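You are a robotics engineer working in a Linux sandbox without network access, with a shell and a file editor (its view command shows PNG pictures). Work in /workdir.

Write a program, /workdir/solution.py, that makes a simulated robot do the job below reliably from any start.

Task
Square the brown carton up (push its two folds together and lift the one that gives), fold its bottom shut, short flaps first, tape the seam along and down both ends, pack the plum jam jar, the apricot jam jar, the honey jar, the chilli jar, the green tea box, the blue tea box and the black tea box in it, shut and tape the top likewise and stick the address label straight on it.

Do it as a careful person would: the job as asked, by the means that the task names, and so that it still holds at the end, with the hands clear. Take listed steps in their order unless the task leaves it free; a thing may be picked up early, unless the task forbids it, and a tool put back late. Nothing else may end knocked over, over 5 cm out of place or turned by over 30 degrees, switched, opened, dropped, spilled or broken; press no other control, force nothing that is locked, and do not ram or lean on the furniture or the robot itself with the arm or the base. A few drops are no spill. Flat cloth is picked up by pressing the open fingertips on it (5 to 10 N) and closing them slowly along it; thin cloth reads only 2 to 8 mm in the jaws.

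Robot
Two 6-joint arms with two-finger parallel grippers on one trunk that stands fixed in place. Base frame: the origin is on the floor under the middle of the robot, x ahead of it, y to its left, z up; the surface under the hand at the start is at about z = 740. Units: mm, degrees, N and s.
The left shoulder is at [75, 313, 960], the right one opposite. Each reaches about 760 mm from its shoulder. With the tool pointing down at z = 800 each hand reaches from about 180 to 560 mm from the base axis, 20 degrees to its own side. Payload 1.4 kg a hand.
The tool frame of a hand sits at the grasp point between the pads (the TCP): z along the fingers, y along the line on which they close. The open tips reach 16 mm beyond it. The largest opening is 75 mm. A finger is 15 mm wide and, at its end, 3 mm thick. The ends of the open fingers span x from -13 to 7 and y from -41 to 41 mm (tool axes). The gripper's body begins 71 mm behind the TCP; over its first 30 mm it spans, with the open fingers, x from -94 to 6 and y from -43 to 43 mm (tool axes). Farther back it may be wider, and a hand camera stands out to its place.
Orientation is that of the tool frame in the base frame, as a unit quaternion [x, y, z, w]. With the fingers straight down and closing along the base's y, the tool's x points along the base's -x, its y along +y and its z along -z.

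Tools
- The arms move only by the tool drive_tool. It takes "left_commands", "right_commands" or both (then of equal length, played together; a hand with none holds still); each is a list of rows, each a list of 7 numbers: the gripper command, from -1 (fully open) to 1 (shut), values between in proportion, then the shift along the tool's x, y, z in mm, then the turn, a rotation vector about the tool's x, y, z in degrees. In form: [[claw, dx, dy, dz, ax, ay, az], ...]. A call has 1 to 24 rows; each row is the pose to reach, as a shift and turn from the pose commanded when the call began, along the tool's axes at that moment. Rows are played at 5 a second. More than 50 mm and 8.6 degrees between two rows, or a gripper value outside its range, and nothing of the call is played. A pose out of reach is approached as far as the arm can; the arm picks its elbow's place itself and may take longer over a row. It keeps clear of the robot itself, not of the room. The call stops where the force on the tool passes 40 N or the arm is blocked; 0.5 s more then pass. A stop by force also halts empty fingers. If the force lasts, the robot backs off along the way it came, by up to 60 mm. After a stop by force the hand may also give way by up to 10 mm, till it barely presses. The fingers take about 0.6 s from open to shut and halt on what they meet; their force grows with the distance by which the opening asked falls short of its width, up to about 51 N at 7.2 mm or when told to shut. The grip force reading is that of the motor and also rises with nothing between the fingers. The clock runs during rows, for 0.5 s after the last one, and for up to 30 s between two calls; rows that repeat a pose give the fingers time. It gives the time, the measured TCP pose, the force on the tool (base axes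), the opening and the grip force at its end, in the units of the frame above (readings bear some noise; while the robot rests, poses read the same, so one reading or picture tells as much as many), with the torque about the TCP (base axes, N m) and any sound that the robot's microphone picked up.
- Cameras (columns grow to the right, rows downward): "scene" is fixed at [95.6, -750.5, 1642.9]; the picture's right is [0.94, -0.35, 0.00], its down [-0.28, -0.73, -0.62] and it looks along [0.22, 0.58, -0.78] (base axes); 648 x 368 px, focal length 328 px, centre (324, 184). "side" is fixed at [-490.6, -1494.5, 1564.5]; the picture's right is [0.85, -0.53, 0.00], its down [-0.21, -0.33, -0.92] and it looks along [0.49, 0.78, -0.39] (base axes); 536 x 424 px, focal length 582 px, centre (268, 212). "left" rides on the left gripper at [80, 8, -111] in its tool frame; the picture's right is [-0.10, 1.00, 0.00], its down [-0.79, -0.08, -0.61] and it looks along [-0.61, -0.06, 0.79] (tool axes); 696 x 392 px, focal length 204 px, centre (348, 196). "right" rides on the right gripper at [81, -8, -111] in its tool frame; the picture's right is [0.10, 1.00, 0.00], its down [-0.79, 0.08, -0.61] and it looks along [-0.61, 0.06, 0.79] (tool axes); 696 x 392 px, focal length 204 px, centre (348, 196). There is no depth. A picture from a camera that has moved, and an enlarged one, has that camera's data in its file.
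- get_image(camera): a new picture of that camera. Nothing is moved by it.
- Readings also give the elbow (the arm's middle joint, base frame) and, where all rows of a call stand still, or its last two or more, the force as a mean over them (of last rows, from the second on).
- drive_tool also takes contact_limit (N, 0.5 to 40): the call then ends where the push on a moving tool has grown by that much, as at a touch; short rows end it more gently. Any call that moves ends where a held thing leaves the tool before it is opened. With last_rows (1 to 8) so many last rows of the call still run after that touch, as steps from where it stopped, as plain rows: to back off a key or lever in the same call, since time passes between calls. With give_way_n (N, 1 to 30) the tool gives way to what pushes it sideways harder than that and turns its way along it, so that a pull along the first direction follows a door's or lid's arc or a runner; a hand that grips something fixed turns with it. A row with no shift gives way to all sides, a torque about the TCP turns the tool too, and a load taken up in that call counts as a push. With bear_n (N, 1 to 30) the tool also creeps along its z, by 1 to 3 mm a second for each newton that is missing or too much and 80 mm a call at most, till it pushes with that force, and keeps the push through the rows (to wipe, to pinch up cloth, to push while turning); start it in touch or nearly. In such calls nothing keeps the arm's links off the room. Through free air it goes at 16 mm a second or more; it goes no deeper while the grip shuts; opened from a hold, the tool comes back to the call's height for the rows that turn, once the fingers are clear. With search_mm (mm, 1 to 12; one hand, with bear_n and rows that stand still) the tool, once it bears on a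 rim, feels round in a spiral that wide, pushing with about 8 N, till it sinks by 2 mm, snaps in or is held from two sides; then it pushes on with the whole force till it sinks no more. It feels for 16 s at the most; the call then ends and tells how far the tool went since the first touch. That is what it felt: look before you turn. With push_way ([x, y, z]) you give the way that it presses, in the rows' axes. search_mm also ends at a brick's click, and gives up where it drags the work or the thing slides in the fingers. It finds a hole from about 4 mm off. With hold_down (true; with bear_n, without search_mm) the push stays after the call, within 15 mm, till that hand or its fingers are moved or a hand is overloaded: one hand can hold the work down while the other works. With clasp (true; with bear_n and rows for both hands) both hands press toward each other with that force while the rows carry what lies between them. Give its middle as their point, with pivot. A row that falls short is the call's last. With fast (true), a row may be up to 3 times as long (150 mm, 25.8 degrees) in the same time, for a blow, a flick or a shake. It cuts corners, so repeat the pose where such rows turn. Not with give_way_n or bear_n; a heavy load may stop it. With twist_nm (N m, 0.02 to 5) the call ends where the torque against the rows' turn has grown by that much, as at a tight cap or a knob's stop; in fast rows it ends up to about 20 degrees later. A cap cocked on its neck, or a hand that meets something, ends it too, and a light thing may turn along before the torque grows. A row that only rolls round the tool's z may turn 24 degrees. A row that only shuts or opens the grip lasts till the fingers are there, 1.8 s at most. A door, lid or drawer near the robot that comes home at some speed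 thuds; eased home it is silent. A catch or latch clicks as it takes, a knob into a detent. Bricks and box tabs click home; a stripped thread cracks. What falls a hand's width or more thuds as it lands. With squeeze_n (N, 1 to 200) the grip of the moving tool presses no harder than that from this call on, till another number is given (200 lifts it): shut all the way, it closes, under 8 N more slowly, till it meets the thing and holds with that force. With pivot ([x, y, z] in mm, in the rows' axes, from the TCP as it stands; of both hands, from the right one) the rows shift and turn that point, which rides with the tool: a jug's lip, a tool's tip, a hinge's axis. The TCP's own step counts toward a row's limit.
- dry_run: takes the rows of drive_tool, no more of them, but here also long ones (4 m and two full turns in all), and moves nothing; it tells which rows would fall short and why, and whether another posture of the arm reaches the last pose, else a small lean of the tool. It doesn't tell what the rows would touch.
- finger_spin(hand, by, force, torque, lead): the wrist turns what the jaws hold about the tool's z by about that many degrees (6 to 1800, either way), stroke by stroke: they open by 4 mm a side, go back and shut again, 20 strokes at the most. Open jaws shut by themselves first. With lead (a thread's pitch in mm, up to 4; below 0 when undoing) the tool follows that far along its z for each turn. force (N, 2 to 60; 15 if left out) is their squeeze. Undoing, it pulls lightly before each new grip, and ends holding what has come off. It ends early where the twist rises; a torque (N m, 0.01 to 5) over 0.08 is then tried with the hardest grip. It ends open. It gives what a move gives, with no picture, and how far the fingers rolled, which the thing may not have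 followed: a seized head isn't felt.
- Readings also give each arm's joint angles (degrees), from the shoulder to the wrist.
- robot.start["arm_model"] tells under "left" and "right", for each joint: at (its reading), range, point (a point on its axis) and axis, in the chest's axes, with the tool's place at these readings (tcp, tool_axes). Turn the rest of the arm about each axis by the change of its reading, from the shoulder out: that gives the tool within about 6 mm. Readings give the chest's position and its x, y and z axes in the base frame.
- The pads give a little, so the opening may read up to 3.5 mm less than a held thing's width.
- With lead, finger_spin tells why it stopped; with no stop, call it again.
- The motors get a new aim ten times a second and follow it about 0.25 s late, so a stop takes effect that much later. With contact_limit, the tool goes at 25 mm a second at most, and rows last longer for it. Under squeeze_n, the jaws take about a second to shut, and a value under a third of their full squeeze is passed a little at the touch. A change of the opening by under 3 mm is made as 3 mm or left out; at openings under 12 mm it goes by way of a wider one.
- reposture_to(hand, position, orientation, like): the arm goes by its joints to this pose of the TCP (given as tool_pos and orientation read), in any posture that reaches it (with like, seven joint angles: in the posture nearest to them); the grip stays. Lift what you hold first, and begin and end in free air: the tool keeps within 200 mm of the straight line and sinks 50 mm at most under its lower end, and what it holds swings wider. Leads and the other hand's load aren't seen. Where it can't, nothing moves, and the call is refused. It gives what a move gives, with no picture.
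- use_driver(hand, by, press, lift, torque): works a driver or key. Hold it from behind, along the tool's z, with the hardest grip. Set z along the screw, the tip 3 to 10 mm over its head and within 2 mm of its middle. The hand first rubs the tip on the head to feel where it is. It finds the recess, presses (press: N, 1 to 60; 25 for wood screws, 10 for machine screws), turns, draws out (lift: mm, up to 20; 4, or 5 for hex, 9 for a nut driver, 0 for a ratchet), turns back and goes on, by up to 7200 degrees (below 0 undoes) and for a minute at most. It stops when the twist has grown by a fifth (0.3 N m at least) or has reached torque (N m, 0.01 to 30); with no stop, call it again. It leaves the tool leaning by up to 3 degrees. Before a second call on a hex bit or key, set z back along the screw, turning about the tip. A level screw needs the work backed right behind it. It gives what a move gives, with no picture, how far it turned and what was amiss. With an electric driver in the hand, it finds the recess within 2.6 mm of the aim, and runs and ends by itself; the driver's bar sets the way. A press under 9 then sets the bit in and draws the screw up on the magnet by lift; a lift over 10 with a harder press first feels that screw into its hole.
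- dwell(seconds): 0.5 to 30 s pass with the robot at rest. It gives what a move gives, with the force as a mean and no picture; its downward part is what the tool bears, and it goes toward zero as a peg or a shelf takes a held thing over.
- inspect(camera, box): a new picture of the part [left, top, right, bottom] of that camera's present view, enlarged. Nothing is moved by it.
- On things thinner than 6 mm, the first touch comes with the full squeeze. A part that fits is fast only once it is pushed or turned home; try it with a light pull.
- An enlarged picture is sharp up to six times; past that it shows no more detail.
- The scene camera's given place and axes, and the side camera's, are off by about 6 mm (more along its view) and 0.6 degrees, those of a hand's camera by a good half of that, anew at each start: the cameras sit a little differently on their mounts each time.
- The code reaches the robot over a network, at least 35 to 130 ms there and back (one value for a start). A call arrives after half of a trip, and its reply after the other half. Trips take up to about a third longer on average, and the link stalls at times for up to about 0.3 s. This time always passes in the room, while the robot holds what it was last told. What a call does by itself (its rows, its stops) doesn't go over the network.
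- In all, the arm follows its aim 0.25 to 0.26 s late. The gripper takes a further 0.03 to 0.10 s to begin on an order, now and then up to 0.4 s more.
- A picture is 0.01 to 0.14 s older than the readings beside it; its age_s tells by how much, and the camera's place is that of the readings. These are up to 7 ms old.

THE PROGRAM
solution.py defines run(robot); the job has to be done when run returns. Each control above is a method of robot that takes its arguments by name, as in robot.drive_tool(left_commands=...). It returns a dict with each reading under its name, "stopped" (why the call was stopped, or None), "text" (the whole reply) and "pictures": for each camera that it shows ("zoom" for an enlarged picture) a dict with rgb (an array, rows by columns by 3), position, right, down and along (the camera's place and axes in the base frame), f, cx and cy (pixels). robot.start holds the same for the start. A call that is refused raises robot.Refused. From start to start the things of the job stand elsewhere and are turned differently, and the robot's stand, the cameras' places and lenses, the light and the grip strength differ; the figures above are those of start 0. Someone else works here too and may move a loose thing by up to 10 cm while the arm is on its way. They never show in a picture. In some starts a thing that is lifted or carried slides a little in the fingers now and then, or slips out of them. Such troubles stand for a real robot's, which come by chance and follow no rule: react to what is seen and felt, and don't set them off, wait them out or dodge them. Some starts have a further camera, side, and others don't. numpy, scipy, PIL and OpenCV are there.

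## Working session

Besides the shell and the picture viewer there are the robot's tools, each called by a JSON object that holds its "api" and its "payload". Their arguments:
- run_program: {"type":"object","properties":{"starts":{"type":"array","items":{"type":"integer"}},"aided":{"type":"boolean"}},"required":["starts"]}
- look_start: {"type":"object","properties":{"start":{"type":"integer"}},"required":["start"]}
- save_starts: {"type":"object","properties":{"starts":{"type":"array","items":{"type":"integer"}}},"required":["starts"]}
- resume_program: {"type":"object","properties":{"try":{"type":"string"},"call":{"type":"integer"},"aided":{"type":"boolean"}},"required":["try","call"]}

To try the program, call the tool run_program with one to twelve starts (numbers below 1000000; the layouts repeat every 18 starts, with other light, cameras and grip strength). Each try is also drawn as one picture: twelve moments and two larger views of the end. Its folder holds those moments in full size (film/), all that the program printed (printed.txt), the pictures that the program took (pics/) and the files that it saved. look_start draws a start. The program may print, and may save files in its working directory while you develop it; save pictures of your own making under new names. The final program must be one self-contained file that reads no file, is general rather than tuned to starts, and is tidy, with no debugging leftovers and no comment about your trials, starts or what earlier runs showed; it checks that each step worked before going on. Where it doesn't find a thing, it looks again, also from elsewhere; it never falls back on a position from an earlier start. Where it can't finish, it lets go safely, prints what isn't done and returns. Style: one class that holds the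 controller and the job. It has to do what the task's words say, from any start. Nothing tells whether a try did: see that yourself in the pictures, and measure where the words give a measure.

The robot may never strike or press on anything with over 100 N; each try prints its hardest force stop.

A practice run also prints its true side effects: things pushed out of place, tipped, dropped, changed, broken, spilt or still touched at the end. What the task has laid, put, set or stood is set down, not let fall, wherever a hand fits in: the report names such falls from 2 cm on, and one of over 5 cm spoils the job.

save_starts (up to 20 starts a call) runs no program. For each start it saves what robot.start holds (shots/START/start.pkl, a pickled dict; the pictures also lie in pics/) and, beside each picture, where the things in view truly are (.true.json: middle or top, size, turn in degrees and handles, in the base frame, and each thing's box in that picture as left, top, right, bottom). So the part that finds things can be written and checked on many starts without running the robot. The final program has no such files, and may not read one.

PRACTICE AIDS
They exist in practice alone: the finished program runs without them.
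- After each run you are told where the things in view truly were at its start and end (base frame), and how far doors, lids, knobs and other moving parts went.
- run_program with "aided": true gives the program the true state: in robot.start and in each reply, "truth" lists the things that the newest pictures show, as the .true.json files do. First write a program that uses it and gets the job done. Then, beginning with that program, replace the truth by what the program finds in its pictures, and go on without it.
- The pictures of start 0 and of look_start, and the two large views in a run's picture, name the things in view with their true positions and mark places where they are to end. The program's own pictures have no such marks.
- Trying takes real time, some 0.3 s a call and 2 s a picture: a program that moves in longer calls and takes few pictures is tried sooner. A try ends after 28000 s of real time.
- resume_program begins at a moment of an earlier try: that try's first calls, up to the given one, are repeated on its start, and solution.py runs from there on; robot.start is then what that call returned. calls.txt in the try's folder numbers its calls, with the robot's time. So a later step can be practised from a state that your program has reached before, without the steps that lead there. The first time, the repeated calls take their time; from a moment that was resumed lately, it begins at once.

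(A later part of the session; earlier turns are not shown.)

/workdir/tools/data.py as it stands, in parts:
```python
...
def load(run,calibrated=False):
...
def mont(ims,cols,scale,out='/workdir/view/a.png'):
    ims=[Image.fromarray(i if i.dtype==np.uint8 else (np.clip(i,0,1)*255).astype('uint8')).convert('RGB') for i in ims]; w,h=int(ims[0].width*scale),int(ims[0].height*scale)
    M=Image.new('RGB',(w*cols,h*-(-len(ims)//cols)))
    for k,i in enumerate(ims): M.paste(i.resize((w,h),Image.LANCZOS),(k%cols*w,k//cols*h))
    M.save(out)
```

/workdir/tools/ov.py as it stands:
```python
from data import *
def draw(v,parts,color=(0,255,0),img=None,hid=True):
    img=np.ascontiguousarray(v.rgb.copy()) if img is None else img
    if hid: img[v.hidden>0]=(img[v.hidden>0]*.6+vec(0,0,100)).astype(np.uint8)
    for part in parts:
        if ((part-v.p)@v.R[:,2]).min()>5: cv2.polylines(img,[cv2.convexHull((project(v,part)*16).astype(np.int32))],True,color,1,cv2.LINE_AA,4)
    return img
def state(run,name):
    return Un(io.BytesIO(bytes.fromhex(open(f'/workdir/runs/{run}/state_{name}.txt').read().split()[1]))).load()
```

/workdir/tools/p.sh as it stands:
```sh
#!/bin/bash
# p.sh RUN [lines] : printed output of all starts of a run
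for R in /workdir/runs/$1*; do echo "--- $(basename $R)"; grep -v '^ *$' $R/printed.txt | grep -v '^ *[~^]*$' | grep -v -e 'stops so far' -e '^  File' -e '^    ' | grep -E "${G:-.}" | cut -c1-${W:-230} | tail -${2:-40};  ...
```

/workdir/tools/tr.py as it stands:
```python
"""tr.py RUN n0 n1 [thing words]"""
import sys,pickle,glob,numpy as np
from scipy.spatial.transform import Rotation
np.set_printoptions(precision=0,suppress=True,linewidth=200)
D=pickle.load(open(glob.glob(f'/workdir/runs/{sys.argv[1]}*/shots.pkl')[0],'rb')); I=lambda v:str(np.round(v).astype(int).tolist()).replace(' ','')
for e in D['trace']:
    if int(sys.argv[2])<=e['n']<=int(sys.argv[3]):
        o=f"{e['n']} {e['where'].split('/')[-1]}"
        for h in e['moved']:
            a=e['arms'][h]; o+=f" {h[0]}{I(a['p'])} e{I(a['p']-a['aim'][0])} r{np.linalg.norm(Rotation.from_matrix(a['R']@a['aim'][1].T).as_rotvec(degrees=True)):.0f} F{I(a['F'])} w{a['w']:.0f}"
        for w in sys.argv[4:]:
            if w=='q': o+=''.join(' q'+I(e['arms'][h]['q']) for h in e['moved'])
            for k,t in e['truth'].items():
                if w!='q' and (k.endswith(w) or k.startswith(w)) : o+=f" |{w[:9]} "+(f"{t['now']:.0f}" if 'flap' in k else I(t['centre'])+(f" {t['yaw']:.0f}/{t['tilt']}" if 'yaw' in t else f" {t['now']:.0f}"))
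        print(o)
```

```bash
cd /workdir; G='.' W=190 tools/p.sh 073_start54 300 | grep -v "gold\|green\|blue\|black" | sed -n 8,50p;  python tools/tr.py 073_start54 462 468 q
```

```text
  [85|34] tape gun [ 365 -428    8] d=[2 4 1] s=0.92 k=0/1 true [356.0, -427.0, 769.0] 8.0
  [98|35] tape gun [ 540 -448  -90] d=[ 0 -8  0] s=0.94 k=0/1 true [533.0, -430.0, 769.0] -90.0
  [154|43] carton [ 365 -128   15] d=[-7  0 -1] s=0.61 k=0/1 true [ 363. -124.  747.] yaw 16 wall 2 bb0 fb0 lb0 rb0 bt0 ft0 lt0 rt0
  ## 164 stopped in row 14 (left hand): the force on the tool passed its limit at 40 N (the readings are from after the stop); the commanded pose is now the measured one
  !! [164|43] open_carton:1998/square_up:1454
Trying again: stopped in row 14 (left hand): the force on the tool passed its limit at 40 N (the readings are from after the stop); the commanded pose is now the measured one.
[164] trouble t=315 l p=[331.9  -6.9 757.6] e=[0. 0. 0.] r=[0. 0. 0.] F=[-0.4 -1.5 -0.3] w=0.0 q=[ 31  44 130 -32  56  61]
[164] trouble t=315 r p=[ 399.3 -283.7  915.8] e=[0. 0. 0.] r=[0. 0. 0.] F=[2.  0.2 0.5] w=0.0 q=[ -8  10 112  43  61 -17]
  [207|55] carton [ 410 -120    9  -39    1    0    3    4] d=[36 43 -6] s=0.49 k=1/2 true [ 401. -136.  784.] yaw 10 wall 28 bb0 fb1 lb0 rb1 bt0 ft0 lt0 rt0
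  !! [244|67] square_up:1436/find_carton:1157/locate:2093/locate:1132
Trying again: the carton is not to be seen.
[244] trouble t=500 l p=[ 291.9  320.7 1019.5] e=[-3.1  0.7 -0.5] r=[0.4 0.3 0.2] F=[ 2.  -0.4  0.7] w=0.0 q=[ -5  -6 101  78  89  -3]
[244] trouble t=500 r p=[ 295.4 -322.2 1020.1] e=[ 0.4 -2.2  0.1] r=[-0.4 -0.4 -0.5] F=[1.6 0.6 1. ] w=0.0 q=[ -6  -7 102  77  87  -7]
  [283|79] carton [ 413 -135    9  -53    1   -1    4    9] d=[  3 -15   1] s=0.59 k=0/1 true [ 401. -136.  784.] yaw 10 wall 28 bb0 fb1 lb0 rb1 bt0 ft1 lt0 rt0
  [287|81] carton [ 410 -138    9  -59    2    2    4    5] d=[-3 -3 -1] s=0.61 k=0/1 true [ 401. -136.  784.] yaw 10 wall 28 bb0 fb1 lb0 rb1 bt0 ft1 lt0 rt0
  ## 295 the left forearm leant on something, up to 7 N
  ## 296 the left forearm leant on something, up to 7 N
  [303|83] carton [408 -56   9   4   1   0   0   0] d=[ 9 11  0] s=0.94 k=0/2 true [397. -54. 828.] yaw 10 wall 94 bb0 fb1 lb0 rb1 bt-1 ft1 lt1 rt0
== squaring the carton up: n=303 t=642 shots=83
  [316|85] carton [457 -58   0  -2   1   0  -1   1] d=[ 2 -3  0] s=0.97 k=0/1 true [444. -54. 828.] yaw 1 wall 88 bb0 fb1 lb0 rb1 bt-1 ft1 lt1 rt0
  [331|87] carton [421 -56  11  -2   2   4  -2   2] d=[ 6 -1  1] s=0.90 k=0/2 true [408. -52. 876.] yaw 11 wall 88 bb0 fb1 lb0 rb1 bt-1 ft1 lt1 rt0
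== standing it bottom up: n=331 t=699 shots=87
  [346|89] carton [422 -65  12  -3  71  70   2   0] d=[ 1 -9  1] s=0.85 k=0/1 true [408. -59. 876.] yaw 12 wall 89 bb0 fb1 lb75 rb72 bt-1 ft1 lt1 rt0
  [386|91] carton [417 -59  56  -3  90  91  90  93] d=[-8  6  2] s=0.94 k=0/1 true [402. -56. 876.] yaw 56 wall 88 bb90 fb90 lb90 rb90 bt-1 ft1 lt1 rt0
  [389|92] tape gun [ 534 -444  -90] d=[-5  4 -1] s=0.89 k=0/1 true [533.0, -430.0, 769.0] -90.0
  [398|93] grip roller [ 0.9  3.6 -0.9] support 0.94
  ## 416 heard: snap
  [420|94] grip roller [ 1.6  4.3 -3.3] support 0.94
  [436|96] carton [420 -66  56  -5  91  91  94  96] d=[ 2 -7  1] s=0.64 k=0/2 true [406. -60. 876.] yaw 57 wall 88 bb90 fb90 lb90 rb90 bt-1 ft1 lt1 rt0
  [447|100] carton [419 -68  58  -4  92  92  97 103] d=[-1 -2  1] s=0.66 k=0/1 true [406. -60. 876.] yaw 57 wall 88 bb90 fb90 lb90 rb90 bt-1 ft1 lt1 rt0
== shutting and taping the bottom: n=447 t=974 shots=100
  [462|102] carton [356 -51  92   0   0   1   5   0] d=[-81  -1   2] s=0.82 k=0/3 true [346. -48. 864.] yaw 65 wall 88 bb90 fb90 lb90 rb90 bt-1 ft1 lt1 rt0
  ## 465 left hand out of reach, approached as far as the arm can: row 5 (row 5: the arm would meet the robot's body; short by 21.0 mm and 0.0 degrees)
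  !! [465|102] turn_upright:1556/tumble:1489/clasp:1475
Trying again: left hand out of reach, approached as far as the arm can: row 5 (row 5: the arm would meet the robot's body; short by 21.0 mm and 0.0 degrees).
[465] trouble t=1011 l p=[309.8  71.1 865.9] e=[0. 0. 0.] r=[0. 0. 0.] F=[1.5 0.4 0.9] w=0.0 q=[ 32   0 158 -31  74  26]
[465] trouble t=1011 r p=[ 314.4 -169.5  843.6] e=[0. 0. 0.] r=[0. 0. 0.] F=[-1.   0.1  0.6] w=0.0 q=[  4   0 161 -23  45  -1]
  ## 467 left hand out of reach, approached as far as the arm can: row 1 (row 1: the arm would meet the robot's body; short by 17.0 mm and 1.0 degrees)
  [479|104] carton [358 -50  91   1   0   2   2  -2] d=[ 2  1 -1] s=0.92 k=0/1 true [346. -48. 864.] yaw 65 wall 88 bb90 fb90 lb90 rb90 bt-1 ft1 lt1 rt0
  [493|106] carton [429 -52  90   0   0   3   3   0] d=[10 -2  0] s=0.90 k=0/3 true [416. -48. 792.] yaw 86 wall 88 bb90 fb90 lb90 rb90 bt-1 ft1 lt1 rt1
== turning it upright: n=493 t=1064 shots=106
  [509|108] carton [395  21  50   1  -2   2   1   3] d=[ 5 -3 -1] s=0.82 k=0/1 true [381.  24. 792.] yaw 50 wall 88 bb90 fb90 lb90 rb90 bt0 ft1 lt1 rt1
== sliding it to the goods: n=509 t=1089 shots=108
462 move:928 r[294,-320,1020] e[-1,0,0] r0 F[2,0,0] w0 q[-5,-7,102,77,86,-8]
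463 move:928 r[318,-198,956] e[-4,-2,-4] r1 F[2,-1,0] w0 q[-3,-15,135,33,42,-9]
464 move:928 l[308,92,958] e[-3,2,-2] r1 F[1,-1,1] w0 q[25,-16,139,14,65,24]
465 clasp:1475 l[310,71,866] e[-1,6,17] r1 F[2,0,1] w0 r[314,-169,844] e[-5,1,-5] r2 F[-1,0,1] w0 q[32,0,158,-31,74,26] q[4,0,161,-23,45,-1]
466 jaws:842 l[311,71,866] e[1,0,0] r0 F[0,0,1] w25 q[32,0,158,-31,74,26]
467 recover:1965 l[310,70,867] e[14,-17,-38] r0 F[0,1,1] w25 q[32,0,158,-31,74,26]
468 resume:784
```

```bash
cd /workdir; G='.' W=190 tools/p.sh 073_start63 300 | grep -v "gold\|green\|blue\|black" | sed -n 9,42p | cut -c1-170;  python tools/tr.py 073_start63 168 176 q; python tools/tr.py 073_start63 304 310 q
```

```text
  [134|45] carton [389 -30   9] d=[-5 -3  0] s=0.80 k=0/1 true [407. -26. 747.] yaw 9 wall 2 bb0 fb0 lb0 rb0 bt0 ft0 lt0 rt0
  ## 145 the left forearm leant on something, up to 5 N
  ## 146 the left forearm leant on something, up to 8 N
  ## 147 the left forearm leant on something, up to 8 N
  [154|47] carton [421 -56  10   4  -1   2  -1   2] d=[27 11  1] s=0.96 k=0/2 true [434. -54. 828.] yaw 10 wall 94 bb0 fb1 lb0 rb1 bt0 ft0 lt1 rt0
== squaring the carton up: n=154 t=332 shots=47
  [168|49] carton [425 -46   7 -10   0   2  -1  -1] d=[-30   9   7] s=0.71 k=0/1 true [448. -54. 824.] yaw 7 wall 71 bb0 fb1 lb0 rb1 bt0 ft0 lt1 rt0
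  [183|51] carton [443  12   6 -11   2   0  -1   0] d=[28 67 -4] s=0.95 k=1/2 true [456.  11. 827.] yaw 6 wall 78 bb0 fb0 lb2 rb0 bt0 ft0 lt1 rt0
  !! [183|51] stand_bottom_up:1520
Trying again: the carton doesn't stand up.
[183] trouble t=394 l p=[ 294.9  320.6 1020.4] e=[-0.1  0.6  0.4] r=[ 0.3 -0.   0. ] F=[ 0.4  0.  -1.5] w=0.0 q=[-4 -6 99 74 91 -6]
[183] trouble t=394 r p=[ 293.7 -320.4 1019.7] e=[-1.3 -0.4 -0.3] r=[-0.2  0.1 -0.2] F=[1.8 1.7 1.3] w=0.0 q=[ -5  -6 100  72  89  -6]
  [197|53] carton [443   9   5 -11   3   0   3   1] d=[-1 -3  0] s=0.98 k=0/1 true [456.  11. 827.] yaw 6 wall 78 bb0 fb0 lb2 rb0 bt0 ft0 lt1 rt0
  [212|55] carton [415 -54  11  -1   1   1   0   3] d=[0 1 1] s=0.92 k=0/2 true [426. -55. 876.] yaw 12 wall 88 bb0 fb1 lb2 rb0 bt0 ft0 lt1 rt0
== standing it bottom up: n=212 t=450 shots=55
  [227|57] carton [414 -55  12  -1  71  73  -1   1] d=[-1 -1  2] s=0.90 k=0/1 true [427. -54. 876.] yaw 13 wall 88 bb0 fb0 lb74 rb73 bt0 ft0 lt1 rt0
  [267|59] carton [424 -58  55  -2  90  91  90  93] d=[-1  7  1] s=0.96 k=0/1 true [434. -58. 876.] yaw 55 wall 88 bb90 fb90 lb90 rb90 bt0 ft0 lt1 rt0
  [269|60] tape gun [ 363 -417   41] d=[-6 -4  0] s=0.82 k=0/1 true [382.0, -420.0, 769.0] 41.0
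  [280|61] grip roller [-3.9  1.3  5.9] support 0.94
  ## 300 heard: snap
  [304|62] grip roller [-3.6  2.4  5.1] support 0.95
  ## 307 stopped in row 24 (right hand): the arm was blocked; the commanded pose is now the measured one
  !! [307|62] seal:2002/tape:1841/lay_gun:1747/move:928
Trying again: stopped in row 24 (right hand): the arm was blocked; the commanded pose is now the measured one.
[307] trouble t=679 l p=[ 293.4  320.  1022. ] e=[-1.6 -0.   2. ] r=[-0.  -0.  -0.3] F=[-0.2  0.6  0. ] w=0.0 q=[-4 -6 99 75 91 -6]
[307] trouble t=679 r p=[ 519.9 -295.6 1359.3] e=[0. 0. 0.] r=[0. 0. 0.] F=[ 0.   1.  -3.3] w=21.9 q=[-13   9  52  21  49   0]
  [329|64] carton [422 -60  54  -2  90  91  85  91] d=[-1 -2 -1] s=0.95 k=0/7 true [434. -60. 876.] yaw 55 wall 88 bb90 fb90 lb90 rb90 bt0 ft2 lt1 rt0
  [339|66] carton [426 -59  56  -4  90  90  87  90] d=[4 1 1] s=0.92 k=0/1 true [435. -59. 876.] yaw 55 wall 88 bb90 fb90 lb90 rb90 bt0 ft2 lt1 rt0
  [342|67] tape gun [ 363 -417   38] d=[-1  0 -3] s=0.85 k=0/1 true [381.0, -420.0, 769.0] 38.0
  [353|68] grip roller [-7.5  1.4  5. ] support 0.93
  ## 373 heard: snap
  [377|69] grip roller [-7.4  2.4  3.5] support 0.95
  [395|71] carton [419 -62  54   0  90  90  91  94] d=[-7 -3 -1] s=0.88 k=0/2 true [434. -60. 876.] yaw 55 wall 88 bb90 fb90 lb90 rb90 bt0 ft2 lt1 rt0
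== shutting and taping the bottom: n=395 t=873 shots=71
168 move:928 r[289,-321,1021] e[-6,-1,1] r1 F[2,0,2] w0 q[-5,-6,100,73,89,-7]
169 move:928 r[406,-228,948] e[-3,-1,-2] r1 F[0,0,1] w0 q[-7,9,111,33,41,-20]
170 move:928 l[364,129,945] e[-4,3,-5] r1 F[2,0,0] w0 q[15,-7,132,8,63,18]
171 clasp:1475 l[363,103,832] e[-4,2,-4] r1 F[0,0,2] w0 r[399,-204,835] e[-4,-2,-1] r1 F[0,0,2] w0 q[25,18,160,-66,77,16] q[-5,19,148,-42,38,-11]
172 settle:835 l[370,99,838] e[2,-2,2] r0 F[-1,1,2] w0 r[406,-201,840] e[3,1,4] r1 F[-1,-1,2] w0 q[25,18,159,-66,77,16] q[-4,19,147,-42,38,-11]
173 clasp:1477 l[381,70,856] e[11,-11,20] r5 F[-1,5,2] w0 r[393,-179,830] e[-7,3,-6] r2 F[1,-4,1] w0 q[29,19,155,-68,80,18] q[1,19,150,-47,42,-7]
174 bring:1481 l[395,60,954] e[2,-15,39] r8 F[-2,0,-1] w0 r[430,-164,953] e[-9,22,38] r7 F[-4,0,-1] w0 q[18,19,101,32,51,34] q[4,42,66,76,43,-12]
175 bring:1481 l[395,60,927] e[3,-16,12] r4 F[0,0,1] w0 r[434,-164,928] e[-5,22,12] r5 F[0,0,2] w0 q[17,25,100,32,49,35] q[4,48,61,79,44,-13]
176 bring:1484 l[392,95,925] e[3,-6,10] r3 F[2,-2,2] w0 r[446,-210,918] e[2,0,3] r1 F[-4,0,0] w0 q[13,23,102,36,48,29] q[-1,50,58,82,49,-17]
305 tape:1838 l[451,19,992] e[3,-2,8] r2 F[-4,2,0] w0 q[23,43,51,65,49,1]
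306 move:928 l[294,320,1022] e[-1,0,2] r0 F[1,0,1] w0 q[-4,-6,99,75,91,-6]
307 move:928 r[520,-296,1359] e[121,88,551] r172 F[0,1,-3] w22 q[-13,9,52,21,49,0]
308 jaws:842 l[293,320,1022] e[-2,0,2] r0 F[0,0,0] w25 q[-4,-6,99,75,91,-6]
309 recover:1965 l[294,321,1073] e[3,1,3] r1 F[0,0,0] w25 q[-4,-7,88,82,91,-6]
310 resume:784
```

```bash
cd /workdir; for r in runs/073_*; do echo $r | cut -c15-; sed -n '/== shutting and taping the bottom/,/== turning it upright/p' $r/printed.txt | grep '\] carton' | cut -c1-120; done; python - <<'E'
import pickle,numpy as np
np.set_printoptions(precision=1,suppress=True)
D=pickle.load(open('/workdir/runs/073_start63/shots.pkl','rb'))
for e in D['trace']:
    if 303<=e['n']<=308: a=e['arms']['right']; print(e['n'],e['t'],a['p'],a['command'][0],a['q'])
E
grep -n "" runs/073_start63/calls.txt | sed -n '335,345p' | cut -c1-300
```

```text
54
  [462|102] carton [356 -51  92   0   0   1   5   0] d=[-81  -1   2] s=0.82 k=0/3 true [346. -48. 864.] yaw 65 wall 88 b
  [479|104] carton [358 -50  91   1   0   2   2  -2] d=[ 2  1 -1] s=0.92 k=0/1 true [346. -48. 864.] yaw 65 wall 88 bb90
  [493|106] carton [429 -52  90   0   0   3   3   0] d=[10 -2  0] s=0.90 k=0/3 true [416. -48. 792.] yaw 86 wall 88 bb90
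55
  [430|77] carton [441 -49  91   0  -3   2   2  -3] d=[4 1 1] s=0.95 k=0/3 true [434. -55. 864.] yaw 52 wall 90 bb90 fb9
  [444|79] carton [421 -48  91   0  -1   1   2   0] d=[2 2 1] s=0.93 k=0/3 true [414. -55. 792.] yaw 90 wall 90 bb90 fb9
56
  [304|60] carton [441 -49  89   0  -6   2   2   0] d=[ 4  1 -1] s=0.88 k=0/3 true [440. -52. 864.] yaw 52 wall 88 bb90 
  [318|62] carton [418 -49  92   0  -2   2  -2   2] d=[-1  1  2] s=0.82 k=0/3 true [418. -52. 792.] yaw 88 wall 88 bb90 
57
  [364|66] carton [443 -47  90   0  -3   1  -1   2] d=[6 3 0] s=0.91 k=0/3 true [440. -56. 864.] yaw 48 wall 90 bb90 fb9
  [378|68] carton [418 -49  91   0  -1   1   3   1] d=[-1  1  1] s=0.96 k=0/3 true [416. -56. 792.] yaw -90 wall 90 bb90
58
  [431|78] carton [431 -47  90   1  -3   3  -1   0] d=[-6  3  0] s=0.94 k=0/3 true [427. -49. 864.] yaw 51 wall 89 bb90 
  [445|80] carton [422 -51  91   0   0   6   1   5] d=[ 3 -1  1] s=0.92 k=0/3 true [418. -50. 792.] yaw -90 wall 89 bb90
59
  [500|88] carton [444 -47  92   0  -4   1   2  -4] d=[7 3 2] s=0.84 k=0/3 true [439. -50. 864.] yaw 47 wall 89 bb90 fb9
  [514|90] carton [423 -47  91   0   5   2   5   3] d=[4 3 1] s=0.84 k=0/3 true [418. -48. 792.] yaw 88 wall 89 bb90 fb9
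60
  [344|71] carton [353 -52  94   0   0   1   0   0] d=[-84  -2   4] s=0.79 k=0/3 true [358. -51. 864.] yaw 61 wall 88 bb
  [358|73] carton [427 -54  91   0   2   2   1   0] d=[ 8 -4  1] s=0.92 k=0/3 true [432. -51. 792.] yaw 84 wall 88 bb90 
61
  [430|77] carton [436 -53  89   0  -2   1   2  -2] d=[-1 -3 -1] s=0.97 k=0/3 true [434. -51. 864.] yaw 51 wall 89 bb90 
  [444|79] carton [425 -49  92   0  -2   4   4   1] d=[6 1 2] s=0.93 k=0/3 true [422. -51. 792.] yaw 90 wall 89 bb90 fb9
62
63
  [410|73] carton [444 -48  90   1  -2   3   1  -2] d=[7 2 0] s=0.96 k=0/3 true [456. -46. 864.] yaw 44 wall 88 bb90 fb9
  [424|75] carton [424 -50  92   0   0   2   2   2] d=[5 0 2] s=0.91 k=0/3 true [438. -48. 792.] yaw 90 wall 88 bb90 fb9
64
  [344|64] carton [443 -47  90   0  -2  -2   4   3] d=[6 3 0] s=0.87 k=0/3 true [446. -51. 864.] yaw 50 wall 89 bb90 fb9
  [358|66] carton [422 -49  91   0   0   1   2   0] d=[3 1 1] s=0.94 k=0/3 true [424. -50. 792.] yaw 90 wall 89 bb90 fb9
65
  [316|64] carton [440 -50  91   0  -2   1   1  -1] d=[3 0 1] s=0.97 k=0/3 true [446. -55. 864.] yaw 47 wall 90 bb90 fb9
  [330|66] carton [422 -50  91   0   0   3   4   8] d=[3 0 1] s=0.86 k=0/3 true [429. -53. 792.] yaw 89 wall 90 bb90 fb9
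303 666.6 [ 594.8 -171.9 1164.1] [ 602.4 -167.6 1209.6] [  0.3  24.2  67.   10.   35.2 -16.1]
305 669.2 [ 594.8 -171.9 1164.4] [ 602.4 -167.6 1209.6] [  0.3  24.3  66.7  10.2  35.  -16.1]
306 673.0 [ 595.  -172.  1164.7] [ 602.4 -167.6 1209.6] [  0.2  24.4  66.7  10.1  34.9 -16.1]
307 679.0 [ 519.9 -295.6 1359.3] [ 500.1 -293.7 1429.3] [-12.8   9.4  51.5  20.8  48.7   0.1]
308 680.0 [ 521.7 -296.  1353.2] [ 524.1 -292.7 1377.4] [-12.8   9.8  51.5  21.8  48.5   0.2]
335:335 739.2 s drive_tool
336:336 741.2 s drive_tool
337:337 741.3 s get_image
338:338 746.5 s drive_tool
339:339 746.5 s get_image
340:340 752.1 s drive_tool
341:341 753.7 s drive_tool
342:342 753.8 s get_image
343:343 754.8 s drive_tool
344:344 755.7 s drive_tool
345:345 756.9 s drive_tool
```

```bash
cd /workdir/tools; python tr.py 073_start62 421 432 q "red tape gun"; python tr.py 073_start62 253 258 q; cat > /tmp/f.py <<'E'
import sys; sys.path.insert(0,'/workdir/tools')
from ov import *
d,V=load('073_start62',True)
print([v.s['truth'].get('red tape gun') for v in V[75:80:2]])
mont([V[k].rgb for k in (76,77,78,79,80,81,84,90,98)],3,.7)
E
python /tmp/f.py
```

```text
421 tape:1834 r[529,-126,1164] e[-77,48,1] r4 F[-3,-1,-7] w22 q[7,10,85,9,41,-14] |red tape  [547,-137,1120] -12/91
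422 tape:1834 r[605,-176,1165] e[-1,-2,2] r1 F[-4,1,-6] w22 q[-1,30,56,21,32,-15] |red tape  [622,-184,1120] 79/91
424 tape:1838 l[458,13,990] e[3,-2,7] r2 F[-4,2,-1] w0 q[24,43,51,63,52,3] |red tape  [622,-184,1120] 78/91
425 move:928 l[292,322,1022] e[-3,2,2] r0 F[2,-1,1] w0 q[-4,-7,99,75,94,-7] |red tape  [622,-184,1121] 75/91
426 move:928 r[649,-200,1144] e[203,274,334] r171 F[0,0,0] w0 q[-2,35,54,15,40,-14]
427 jaws:842 l[293,322,1022] e[-2,2,2] r0 F[0,0,0] w25 q[-4,-7,99,76,94,-7]
428 recover:1965 l[294,322,1071] e[4,2,2] r1 F[0,-1,0] w25 q[-4,-9,90,81,94,-7]
429 resume:784
430 jaws:842 r[649,-200,1144] e[0,0,0] r0 F[1,0,0] w25 q[-2,35,54,15,40,-14]
431 recover:1965 r[635,-220,1170] e[3,-2,-4] r0 F[-1,1,-1] w25 q[-4,33,51,21,37,-15]
432 resume:784
253 fold_near_bottom_flap:1663 r[452,-122,962] e[3,1,-2] r1 F[-1,0,1] w75 q[23,28,73,60,78,-29]
254 fold_near_bottom_flap:1664 l[332,-30,966] e[1,-4,17] r4 F[-2,2,0] w15 q[42,12,154,-76,83,68]
255 fold_near_bottom_flap:1665 l[296,12,989] e[5,-4,21] r2 F[1,0,0] w16 q[42,-15,160,-49,83,57]
256 fold_bottom:1675 r[443,-126,927] e[-8,-5,-20] r4 F[-1,0,4] w75 q[23,31,76,58,78,-27]
257 jaws:842 l[294,14,980] e[3,-3,12] r3 F[-1,-1,1] w24 q[42,-15,160,-47,83,56]
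258 recover:1965 l[279,31,1014] e[4,-5,18] r2 F[1,0,0] w24 q[40,-29,159,-35,81,55]
[{'centre': [622.0, -184.0, 1120.0], 'yaw': 79.0, 'tilt': 91, 'handles': [[607.0, -176.0, 1214.0]]}, {'centre': [668.0, -349.0, 767.0], 'yaw': 173.0, 'tilt': 176, 'handles': [[759.0, -378.0, 761.0]]}, {'centre': [668.0, -349.0, 767.0], 'yaw': 173.0, 'tilt': 176, 'handles': [[759.0, -378.0, 761.0]]}]
```

View /workdir/view/a.png

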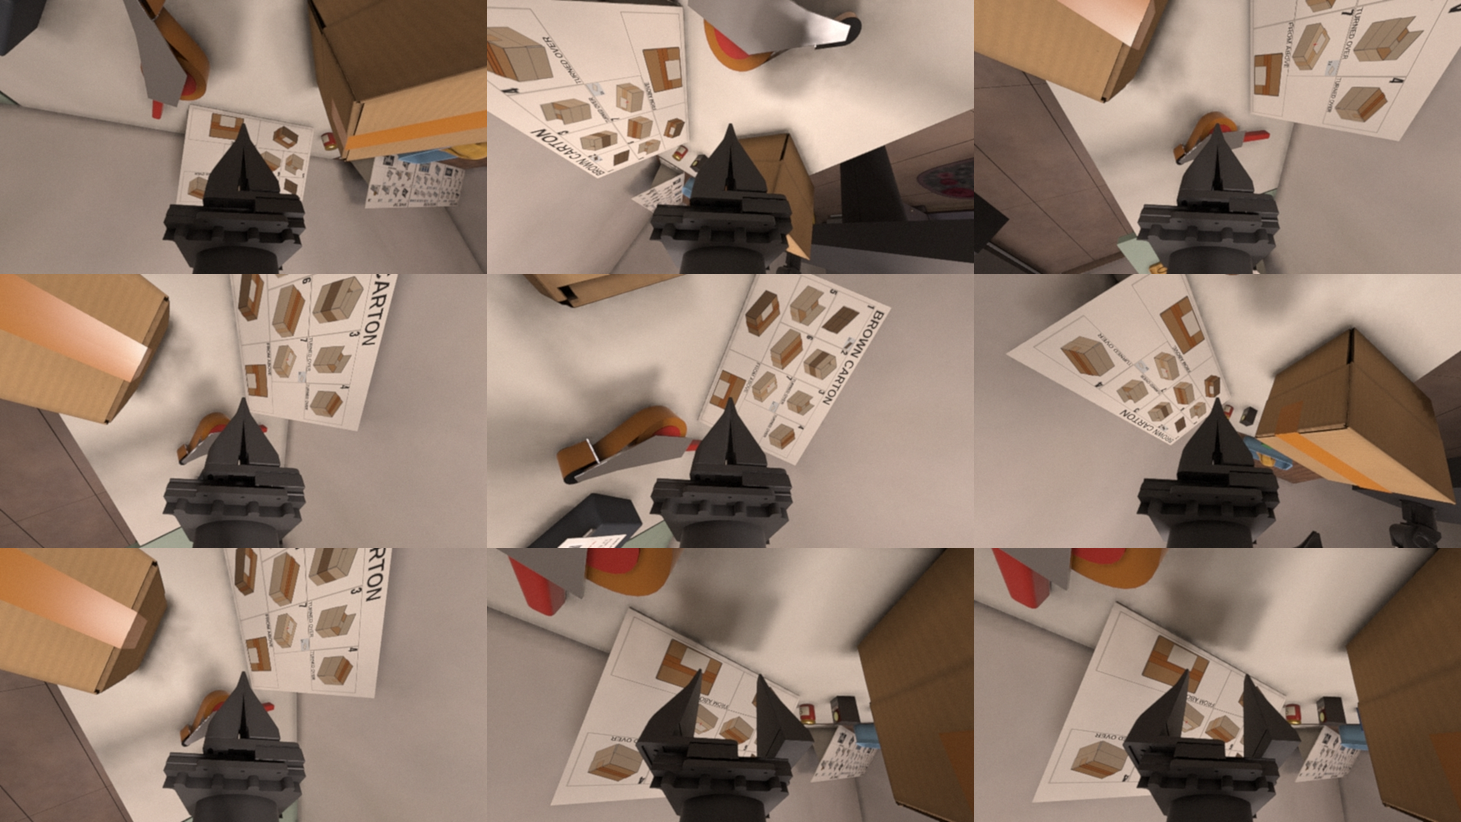

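```bash
cd /workdir/tools; cat > /tmp/gs.py <<'E'
import sys,pickle,glob,numpy as np
np.set_printoptions(precision=0,suppress=True,linewidth=200)
for run in sys.argv[1:]:
    D=pickle.load(open(glob.glob(f'/workdir/runs/{run}*/shots.pkl')[0],'rb')); last=None; print('---',run)
    for e in D['trace']:
        a=e['arms']['right']; t=e['truth'].get('red tape gun')
        if t and 19<a['w']<24 and np.linalg.norm(np.array(t['handles'][0])-a['p'])<90:
            h=(np.array(t['handles'][0])-a['p'])@a['R']; c=(np.array(t['centre'])-t['handles'][0])@a['R']
            ang=np.degrees(np.arctan2(c[2],c[0])); g=h+46*c/np.linalg.norm(c)
            if last is None or abs(ang-last[0])>1.8 or e['n']>last[1]+25 or 'take' in e['where'] or 'put' in e['where'] and 0:
                print(e['n'],f"{e['t']:.0f}s",e['where'].split('/')[-1],'grip pt',g,f'ang {ang:.1f}','gravity',-a['R'][2]*10,f"w{a['w']:.1f}"); last=(ang,e['n'])
E
python /tmp/gs.py 073_start62 073_start55 073_start58 073_start56
```

```text
--- 073_start62
89 191s jaws:842 grip pt [-15.  12.  -2.] ang 160.0 gravity [ 3. -0.  9.] w21.8
90 192s jaws:842 grip pt [-15.  12.  -2.] ang 160.0 gravity [ 3. -0.  9.] w21.8
91 193s take:1256 grip pt [-13.  12.  -1.] ang 159.2 gravity [ 3. -0.  9.] w21.8
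309 652s jaws:842 grip pt [10.  1. -6.] ang 7.9 gravity [-1.  0. 10.] w21.8
310 652s jaws:842 grip pt [10.  1. -6.] ang 7.9 gravity [-1.  0. 10.] w21.8
311 654s take:1256 grip pt [ 8. -0. -4.] ang 8.6 gravity [-1. -0. 10.] w21.8
337 720s tape:1838 grip pt [-1. -9. -0.] ang 9.4 gravity [10. -0.  1.] w21.8
341 740s move:928 grip pt [14.  1. -4.] ang 13.6 gravity [-2. -0. 10.] w21.8
396 850s jaws:842 grip pt [10.  0. -4.] ang 8.0 gravity [-1. -0. 10.] w21.8
397 851s jaws:842 grip pt [10.  0. -4.] ang 8.0 gravity [-1. -0. 10.] w21.8
398 852s take:1256 grip pt [ 8. -1. -3.] ang 8.6 gravity [-1. -0. 10.] w21.8
399 858s move:928 grip pt [-1.  1. -1.] ang 11.9 gravity [-1. -6.  8.] w21.8
418 904s tape:1831 grip pt [-5. -4. -4.] ang 14.0 gravity [6. 8. 1.] w21.8
421 914s tape:1834 grip pt [ -3. -10.  -0.] ang 12.0 gravity [10.  1.  2.] w21.8
--- 073_start55
86 191s jaws:842 grip pt [ 3.  5. -9.] ang 160.1 gravity [ 3. -0.  9.] w22.0
87 192s jaws:842 grip pt [ 3.  5. -9.] ang 160.1 gravity [ 3. -0.  9.] w22.0
88 193s take:1256 grip pt [  4.   4. -10.] ang 159.5 gravity [ 3. -0.  9.] w22.0
267 590s jaws:842 grip pt [-16. -10.  -5.] ang 8.4 gravity [-1.  0. 10.] w22.0
268 591s jaws:842 grip pt [-16. -10.  -5.] ang 8.4 gravity [-1.  0. 10.] w22.0
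269 592s take:1256 grip pt [-15. -10.  -5.] ang 8.6 gravity [-2. -2. 10.] w22.0
270 598s move:928 grip pt [ -9. -15. -10.] ang 14.2 gravity [ 0. -7.  7.] w21.8
296 663s move:928 grip pt [  1.  -4. -11.] ang 13.5 gravity [10.  0.  2.] w21.8
359 806s jaws:842 grip pt [-15.  -9. -11.] ang 7.9 gravity [-1. -0. 10.] w22.0
360 806s jaws:842 grip pt [-15.  -9. -11.] ang 7.9 gravity [-1. -0. 10.] w22.0
361 808s take:1256 grip pt [-14. -10. -12.] ang 8.0 gravity [-2. -2. 10.] w22.0
374 837s tape:1826 grip pt [ -2.  -7. -16.] ang 10.0 gravity [10.  2.  1.] w22.0
656 1394s jaws:842 grip pt [-14. -10.  -7.] ang 7.9 gravity [-1. -0. 10.] w22.0
657 1395s jaws:842 grip pt [-14. -10.  -7.] ang 7.9 gravity [-1. -0. 10.] w22.0
658 1396s take:1256 grip pt [-13.  -9.  -7.] ang 8.3 gravity [-2. -2. 10.] w22.0
659 1402s move:928 grip pt [ -1. -13. -13.] ang 10.9 gravity [ 4. -7.  5.] w22.0
685 1466s move:928 grip pt [ -0.  -6. -14.] ang 10.3 gravity [10.  0.  2.] w22.0
734 1576s jaws:842 grip pt [  7.  11. -13.] ang 160.2 gravity [3. 0. 9.] w22.0
735 1576s jaws:842 grip pt [  7.  11. -13.] ang 160.2 gravity [3. 0. 9.] w22.0
736 1578s take:1256 grip pt [  9.  13. -11.] ang 160.0 gravity [ 3. -0.  9.] w22.0
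--- 073_start58
90 206s jaws:842 grip pt [-1.  8. -6.] ang 159.4 gravity [4. 0. 9.] w21.8
91 207s jaws:842 grip pt [-1.  8. -6.] ang 159.4 gravity [4. 0. 9.] w21.8
92 208s take:1256 grip pt [-0.  8. -6.] ang 158.4 gravity [4. 0. 9.] w21.8
283 641s jaws:842 grip pt [-5. -7. -7.] ang 8.0 gravity [-1. -0. 10.] w21.8
284 642s jaws:842 grip pt [-5. -7. -7.] ang 8.0 gravity [-1. -0. 10.] w21.8
285 643s take:1256 grip pt [-6. -7. -6.] ang 8.3 gravity [-2. -2. 10.] w21.8
311 709s tape:1838 grip pt [-6. -3. -7.] ang 8.9 gravity [10.  0.  1.] w21.8
370 844s jaws:842 grip pt [-1. -6. -9.] ang 7.5 gravity [-1. -0. 10.] w22.0
371 844s jaws:842 grip pt [-1. -6. -9.] ang 7.5 gravity [-1. -0. 10.] w22.0
372 846s take:1256 grip pt [-2. -7. -7.] ang 7.3 gravity [-3. -3.  9.] w21.8
393 898s tape:1831 grip pt [-11.   3. -13.] ang 9.3 gravity [6. 8. 1.] w21.8
401 923s move:928 grip pt [  1.  -6. -11.] ang 6.9 gravity [ 4. -8.  5.] w21.8
706 1466s jaws:842 grip pt [-4. -6. -7.] ang 7.7 gravity [-1. -0. 10.] w21.8
707 1467s jaws:842 grip pt [-4. -6. -7.] ang 7.7 gravity [-1. -0. 10.] w21.8
708 1469s take:1256 grip pt [-5. -7. -6.] ang 7.7 gravity [-3. -3.  9.] w21.8
727 1518s tape:1831 grip pt [-11.   4. -12.] ang 9.8 gravity [6. 8. 1.] w21.8
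735 1543s move:928 grip pt [-5. -7. -9.] ang 8.0 gravity [ 5. -8.  5.] w21.8
738 1554s put:1266 grip pt [-4. -7. -6.] ang 10.2 gravity [-4. -2.  9.] w22.0
796 1665s jaws:842 grip pt [-4. -6. -5.] ang 9.8 gravity [-2. -0. 10.] w21.8
797 1666s jaws:842 grip pt [-4. -6. -5.] ang 9.8 gravity [-2. -0. 10.] w21.8
798 1668s take:1256 grip pt [-6. -7. -3.] ang 9.9 gravity [-3. -2.  9.] w21.8
817 1717s tape:1831 grip pt [-12.   4.  -9.] ang 11.9 gravity [6. 8. 1.] w21.8
825 1742s move:928 grip pt [-6. -7. -7.] ang 9.6 gravity [ 1. -9.  4.] w21.8
871 1835s jaws:842 grip pt [-1.  7. -6.] ang 159.7 gravity [3. 0. 9.] w22.0
872 1835s jaws:842 grip pt [-1.  7. -6.] ang 159.7 gravity [3. 0. 9.] w22.0
873 1837s take:1256 grip pt [ 0.  8. -5.] ang 159.2 gravity [3. 0. 9.] w22.0
888 1854s jaws:842 grip pt [-0.  9. -7.] ang 159.4 gravity [4. 0. 9.] w21.8
889 1854s jaws:842 grip pt [-0.  9. -7.] ang 159.4 gravity [4. 0. 9.] w22.0
890 1856s take:1256 grip pt [ 2.  8. -6.] ang 159.1 gravity [4. 0. 9.] w22.0
--- 073_start56
88 187s jaws:842 grip pt [-0.  7. -6.] ang 159.7 gravity [3. 0. 9.] w21.8
89 188s jaws:842 grip pt [-0.  7. -6.] ang 159.7 gravity [3. 0. 9.] w21.8
90 189s take:1256 grip pt [ 0.  7. -5.] ang 159.1 gravity [3. 0. 9.] w21.8
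237 534s jaws:842 grip pt [ -3. -10.  -6.] ang 8.2 gravity [-1.  0. 10.] w21.8
238 535s jaws:842 grip pt [ -3. -10.  -6.] ang 8.2 gravity [-1.  0. 10.] w21.8
239 536s take:1256 grip pt [ -4. -11.  -6.] ang 7.9 gravity [-1.  0. 10.] w21.8
265 604s move:928 grip pt [ -4.  -6. -10.] ang 6.9 gravity [10.  0.  1.] w21.8
565 1147s jaws:842 grip pt [ -5. -11.  -8.] ang 8.1 gravity [-2.  0. 10.] w21.8
566 1148s jaws:842 grip pt [ -5. -11.  -8.] ang 8.1 gravity [-2.  0. 10.] w21.8
567 1149s take:1256 grip pt [ -5. -11.  -8.] ang 8.8 gravity [-2.  0. 10.] w21.8
593 1222s move:928 grip pt [ -3. -10.  -7.] ang 9.9 gravity [-1.  2. 10.] w21.8
638 1313s jaws:842 grip pt [-3. 13. -6.] ang 159.7 gravity [3. 0. 9.] w21.8
639 1314s jaws:842 grip pt [-2. 13. -6.] ang 159.7 gravity [3. 0. 9.] w21.8
640 1315s take:1256 grip pt [-2. 12. -6.] ang 159.1 gravity [3. 0. 9.] w21.8
655 1337s jaws:842 grip pt [-1.  7. -7.] ang 159.7 gravity [ 3. -0.  9.] w21.8
656 1338s jaws:842 grip pt [-1.  7. -7.] ang 159.7 gravity [ 3. -0.  9.] w21.8
657 1339s take:1256 grip pt [ 1.  7. -6.] ang 159.5 gravity [ 3. -0.  9.] w21.8
```

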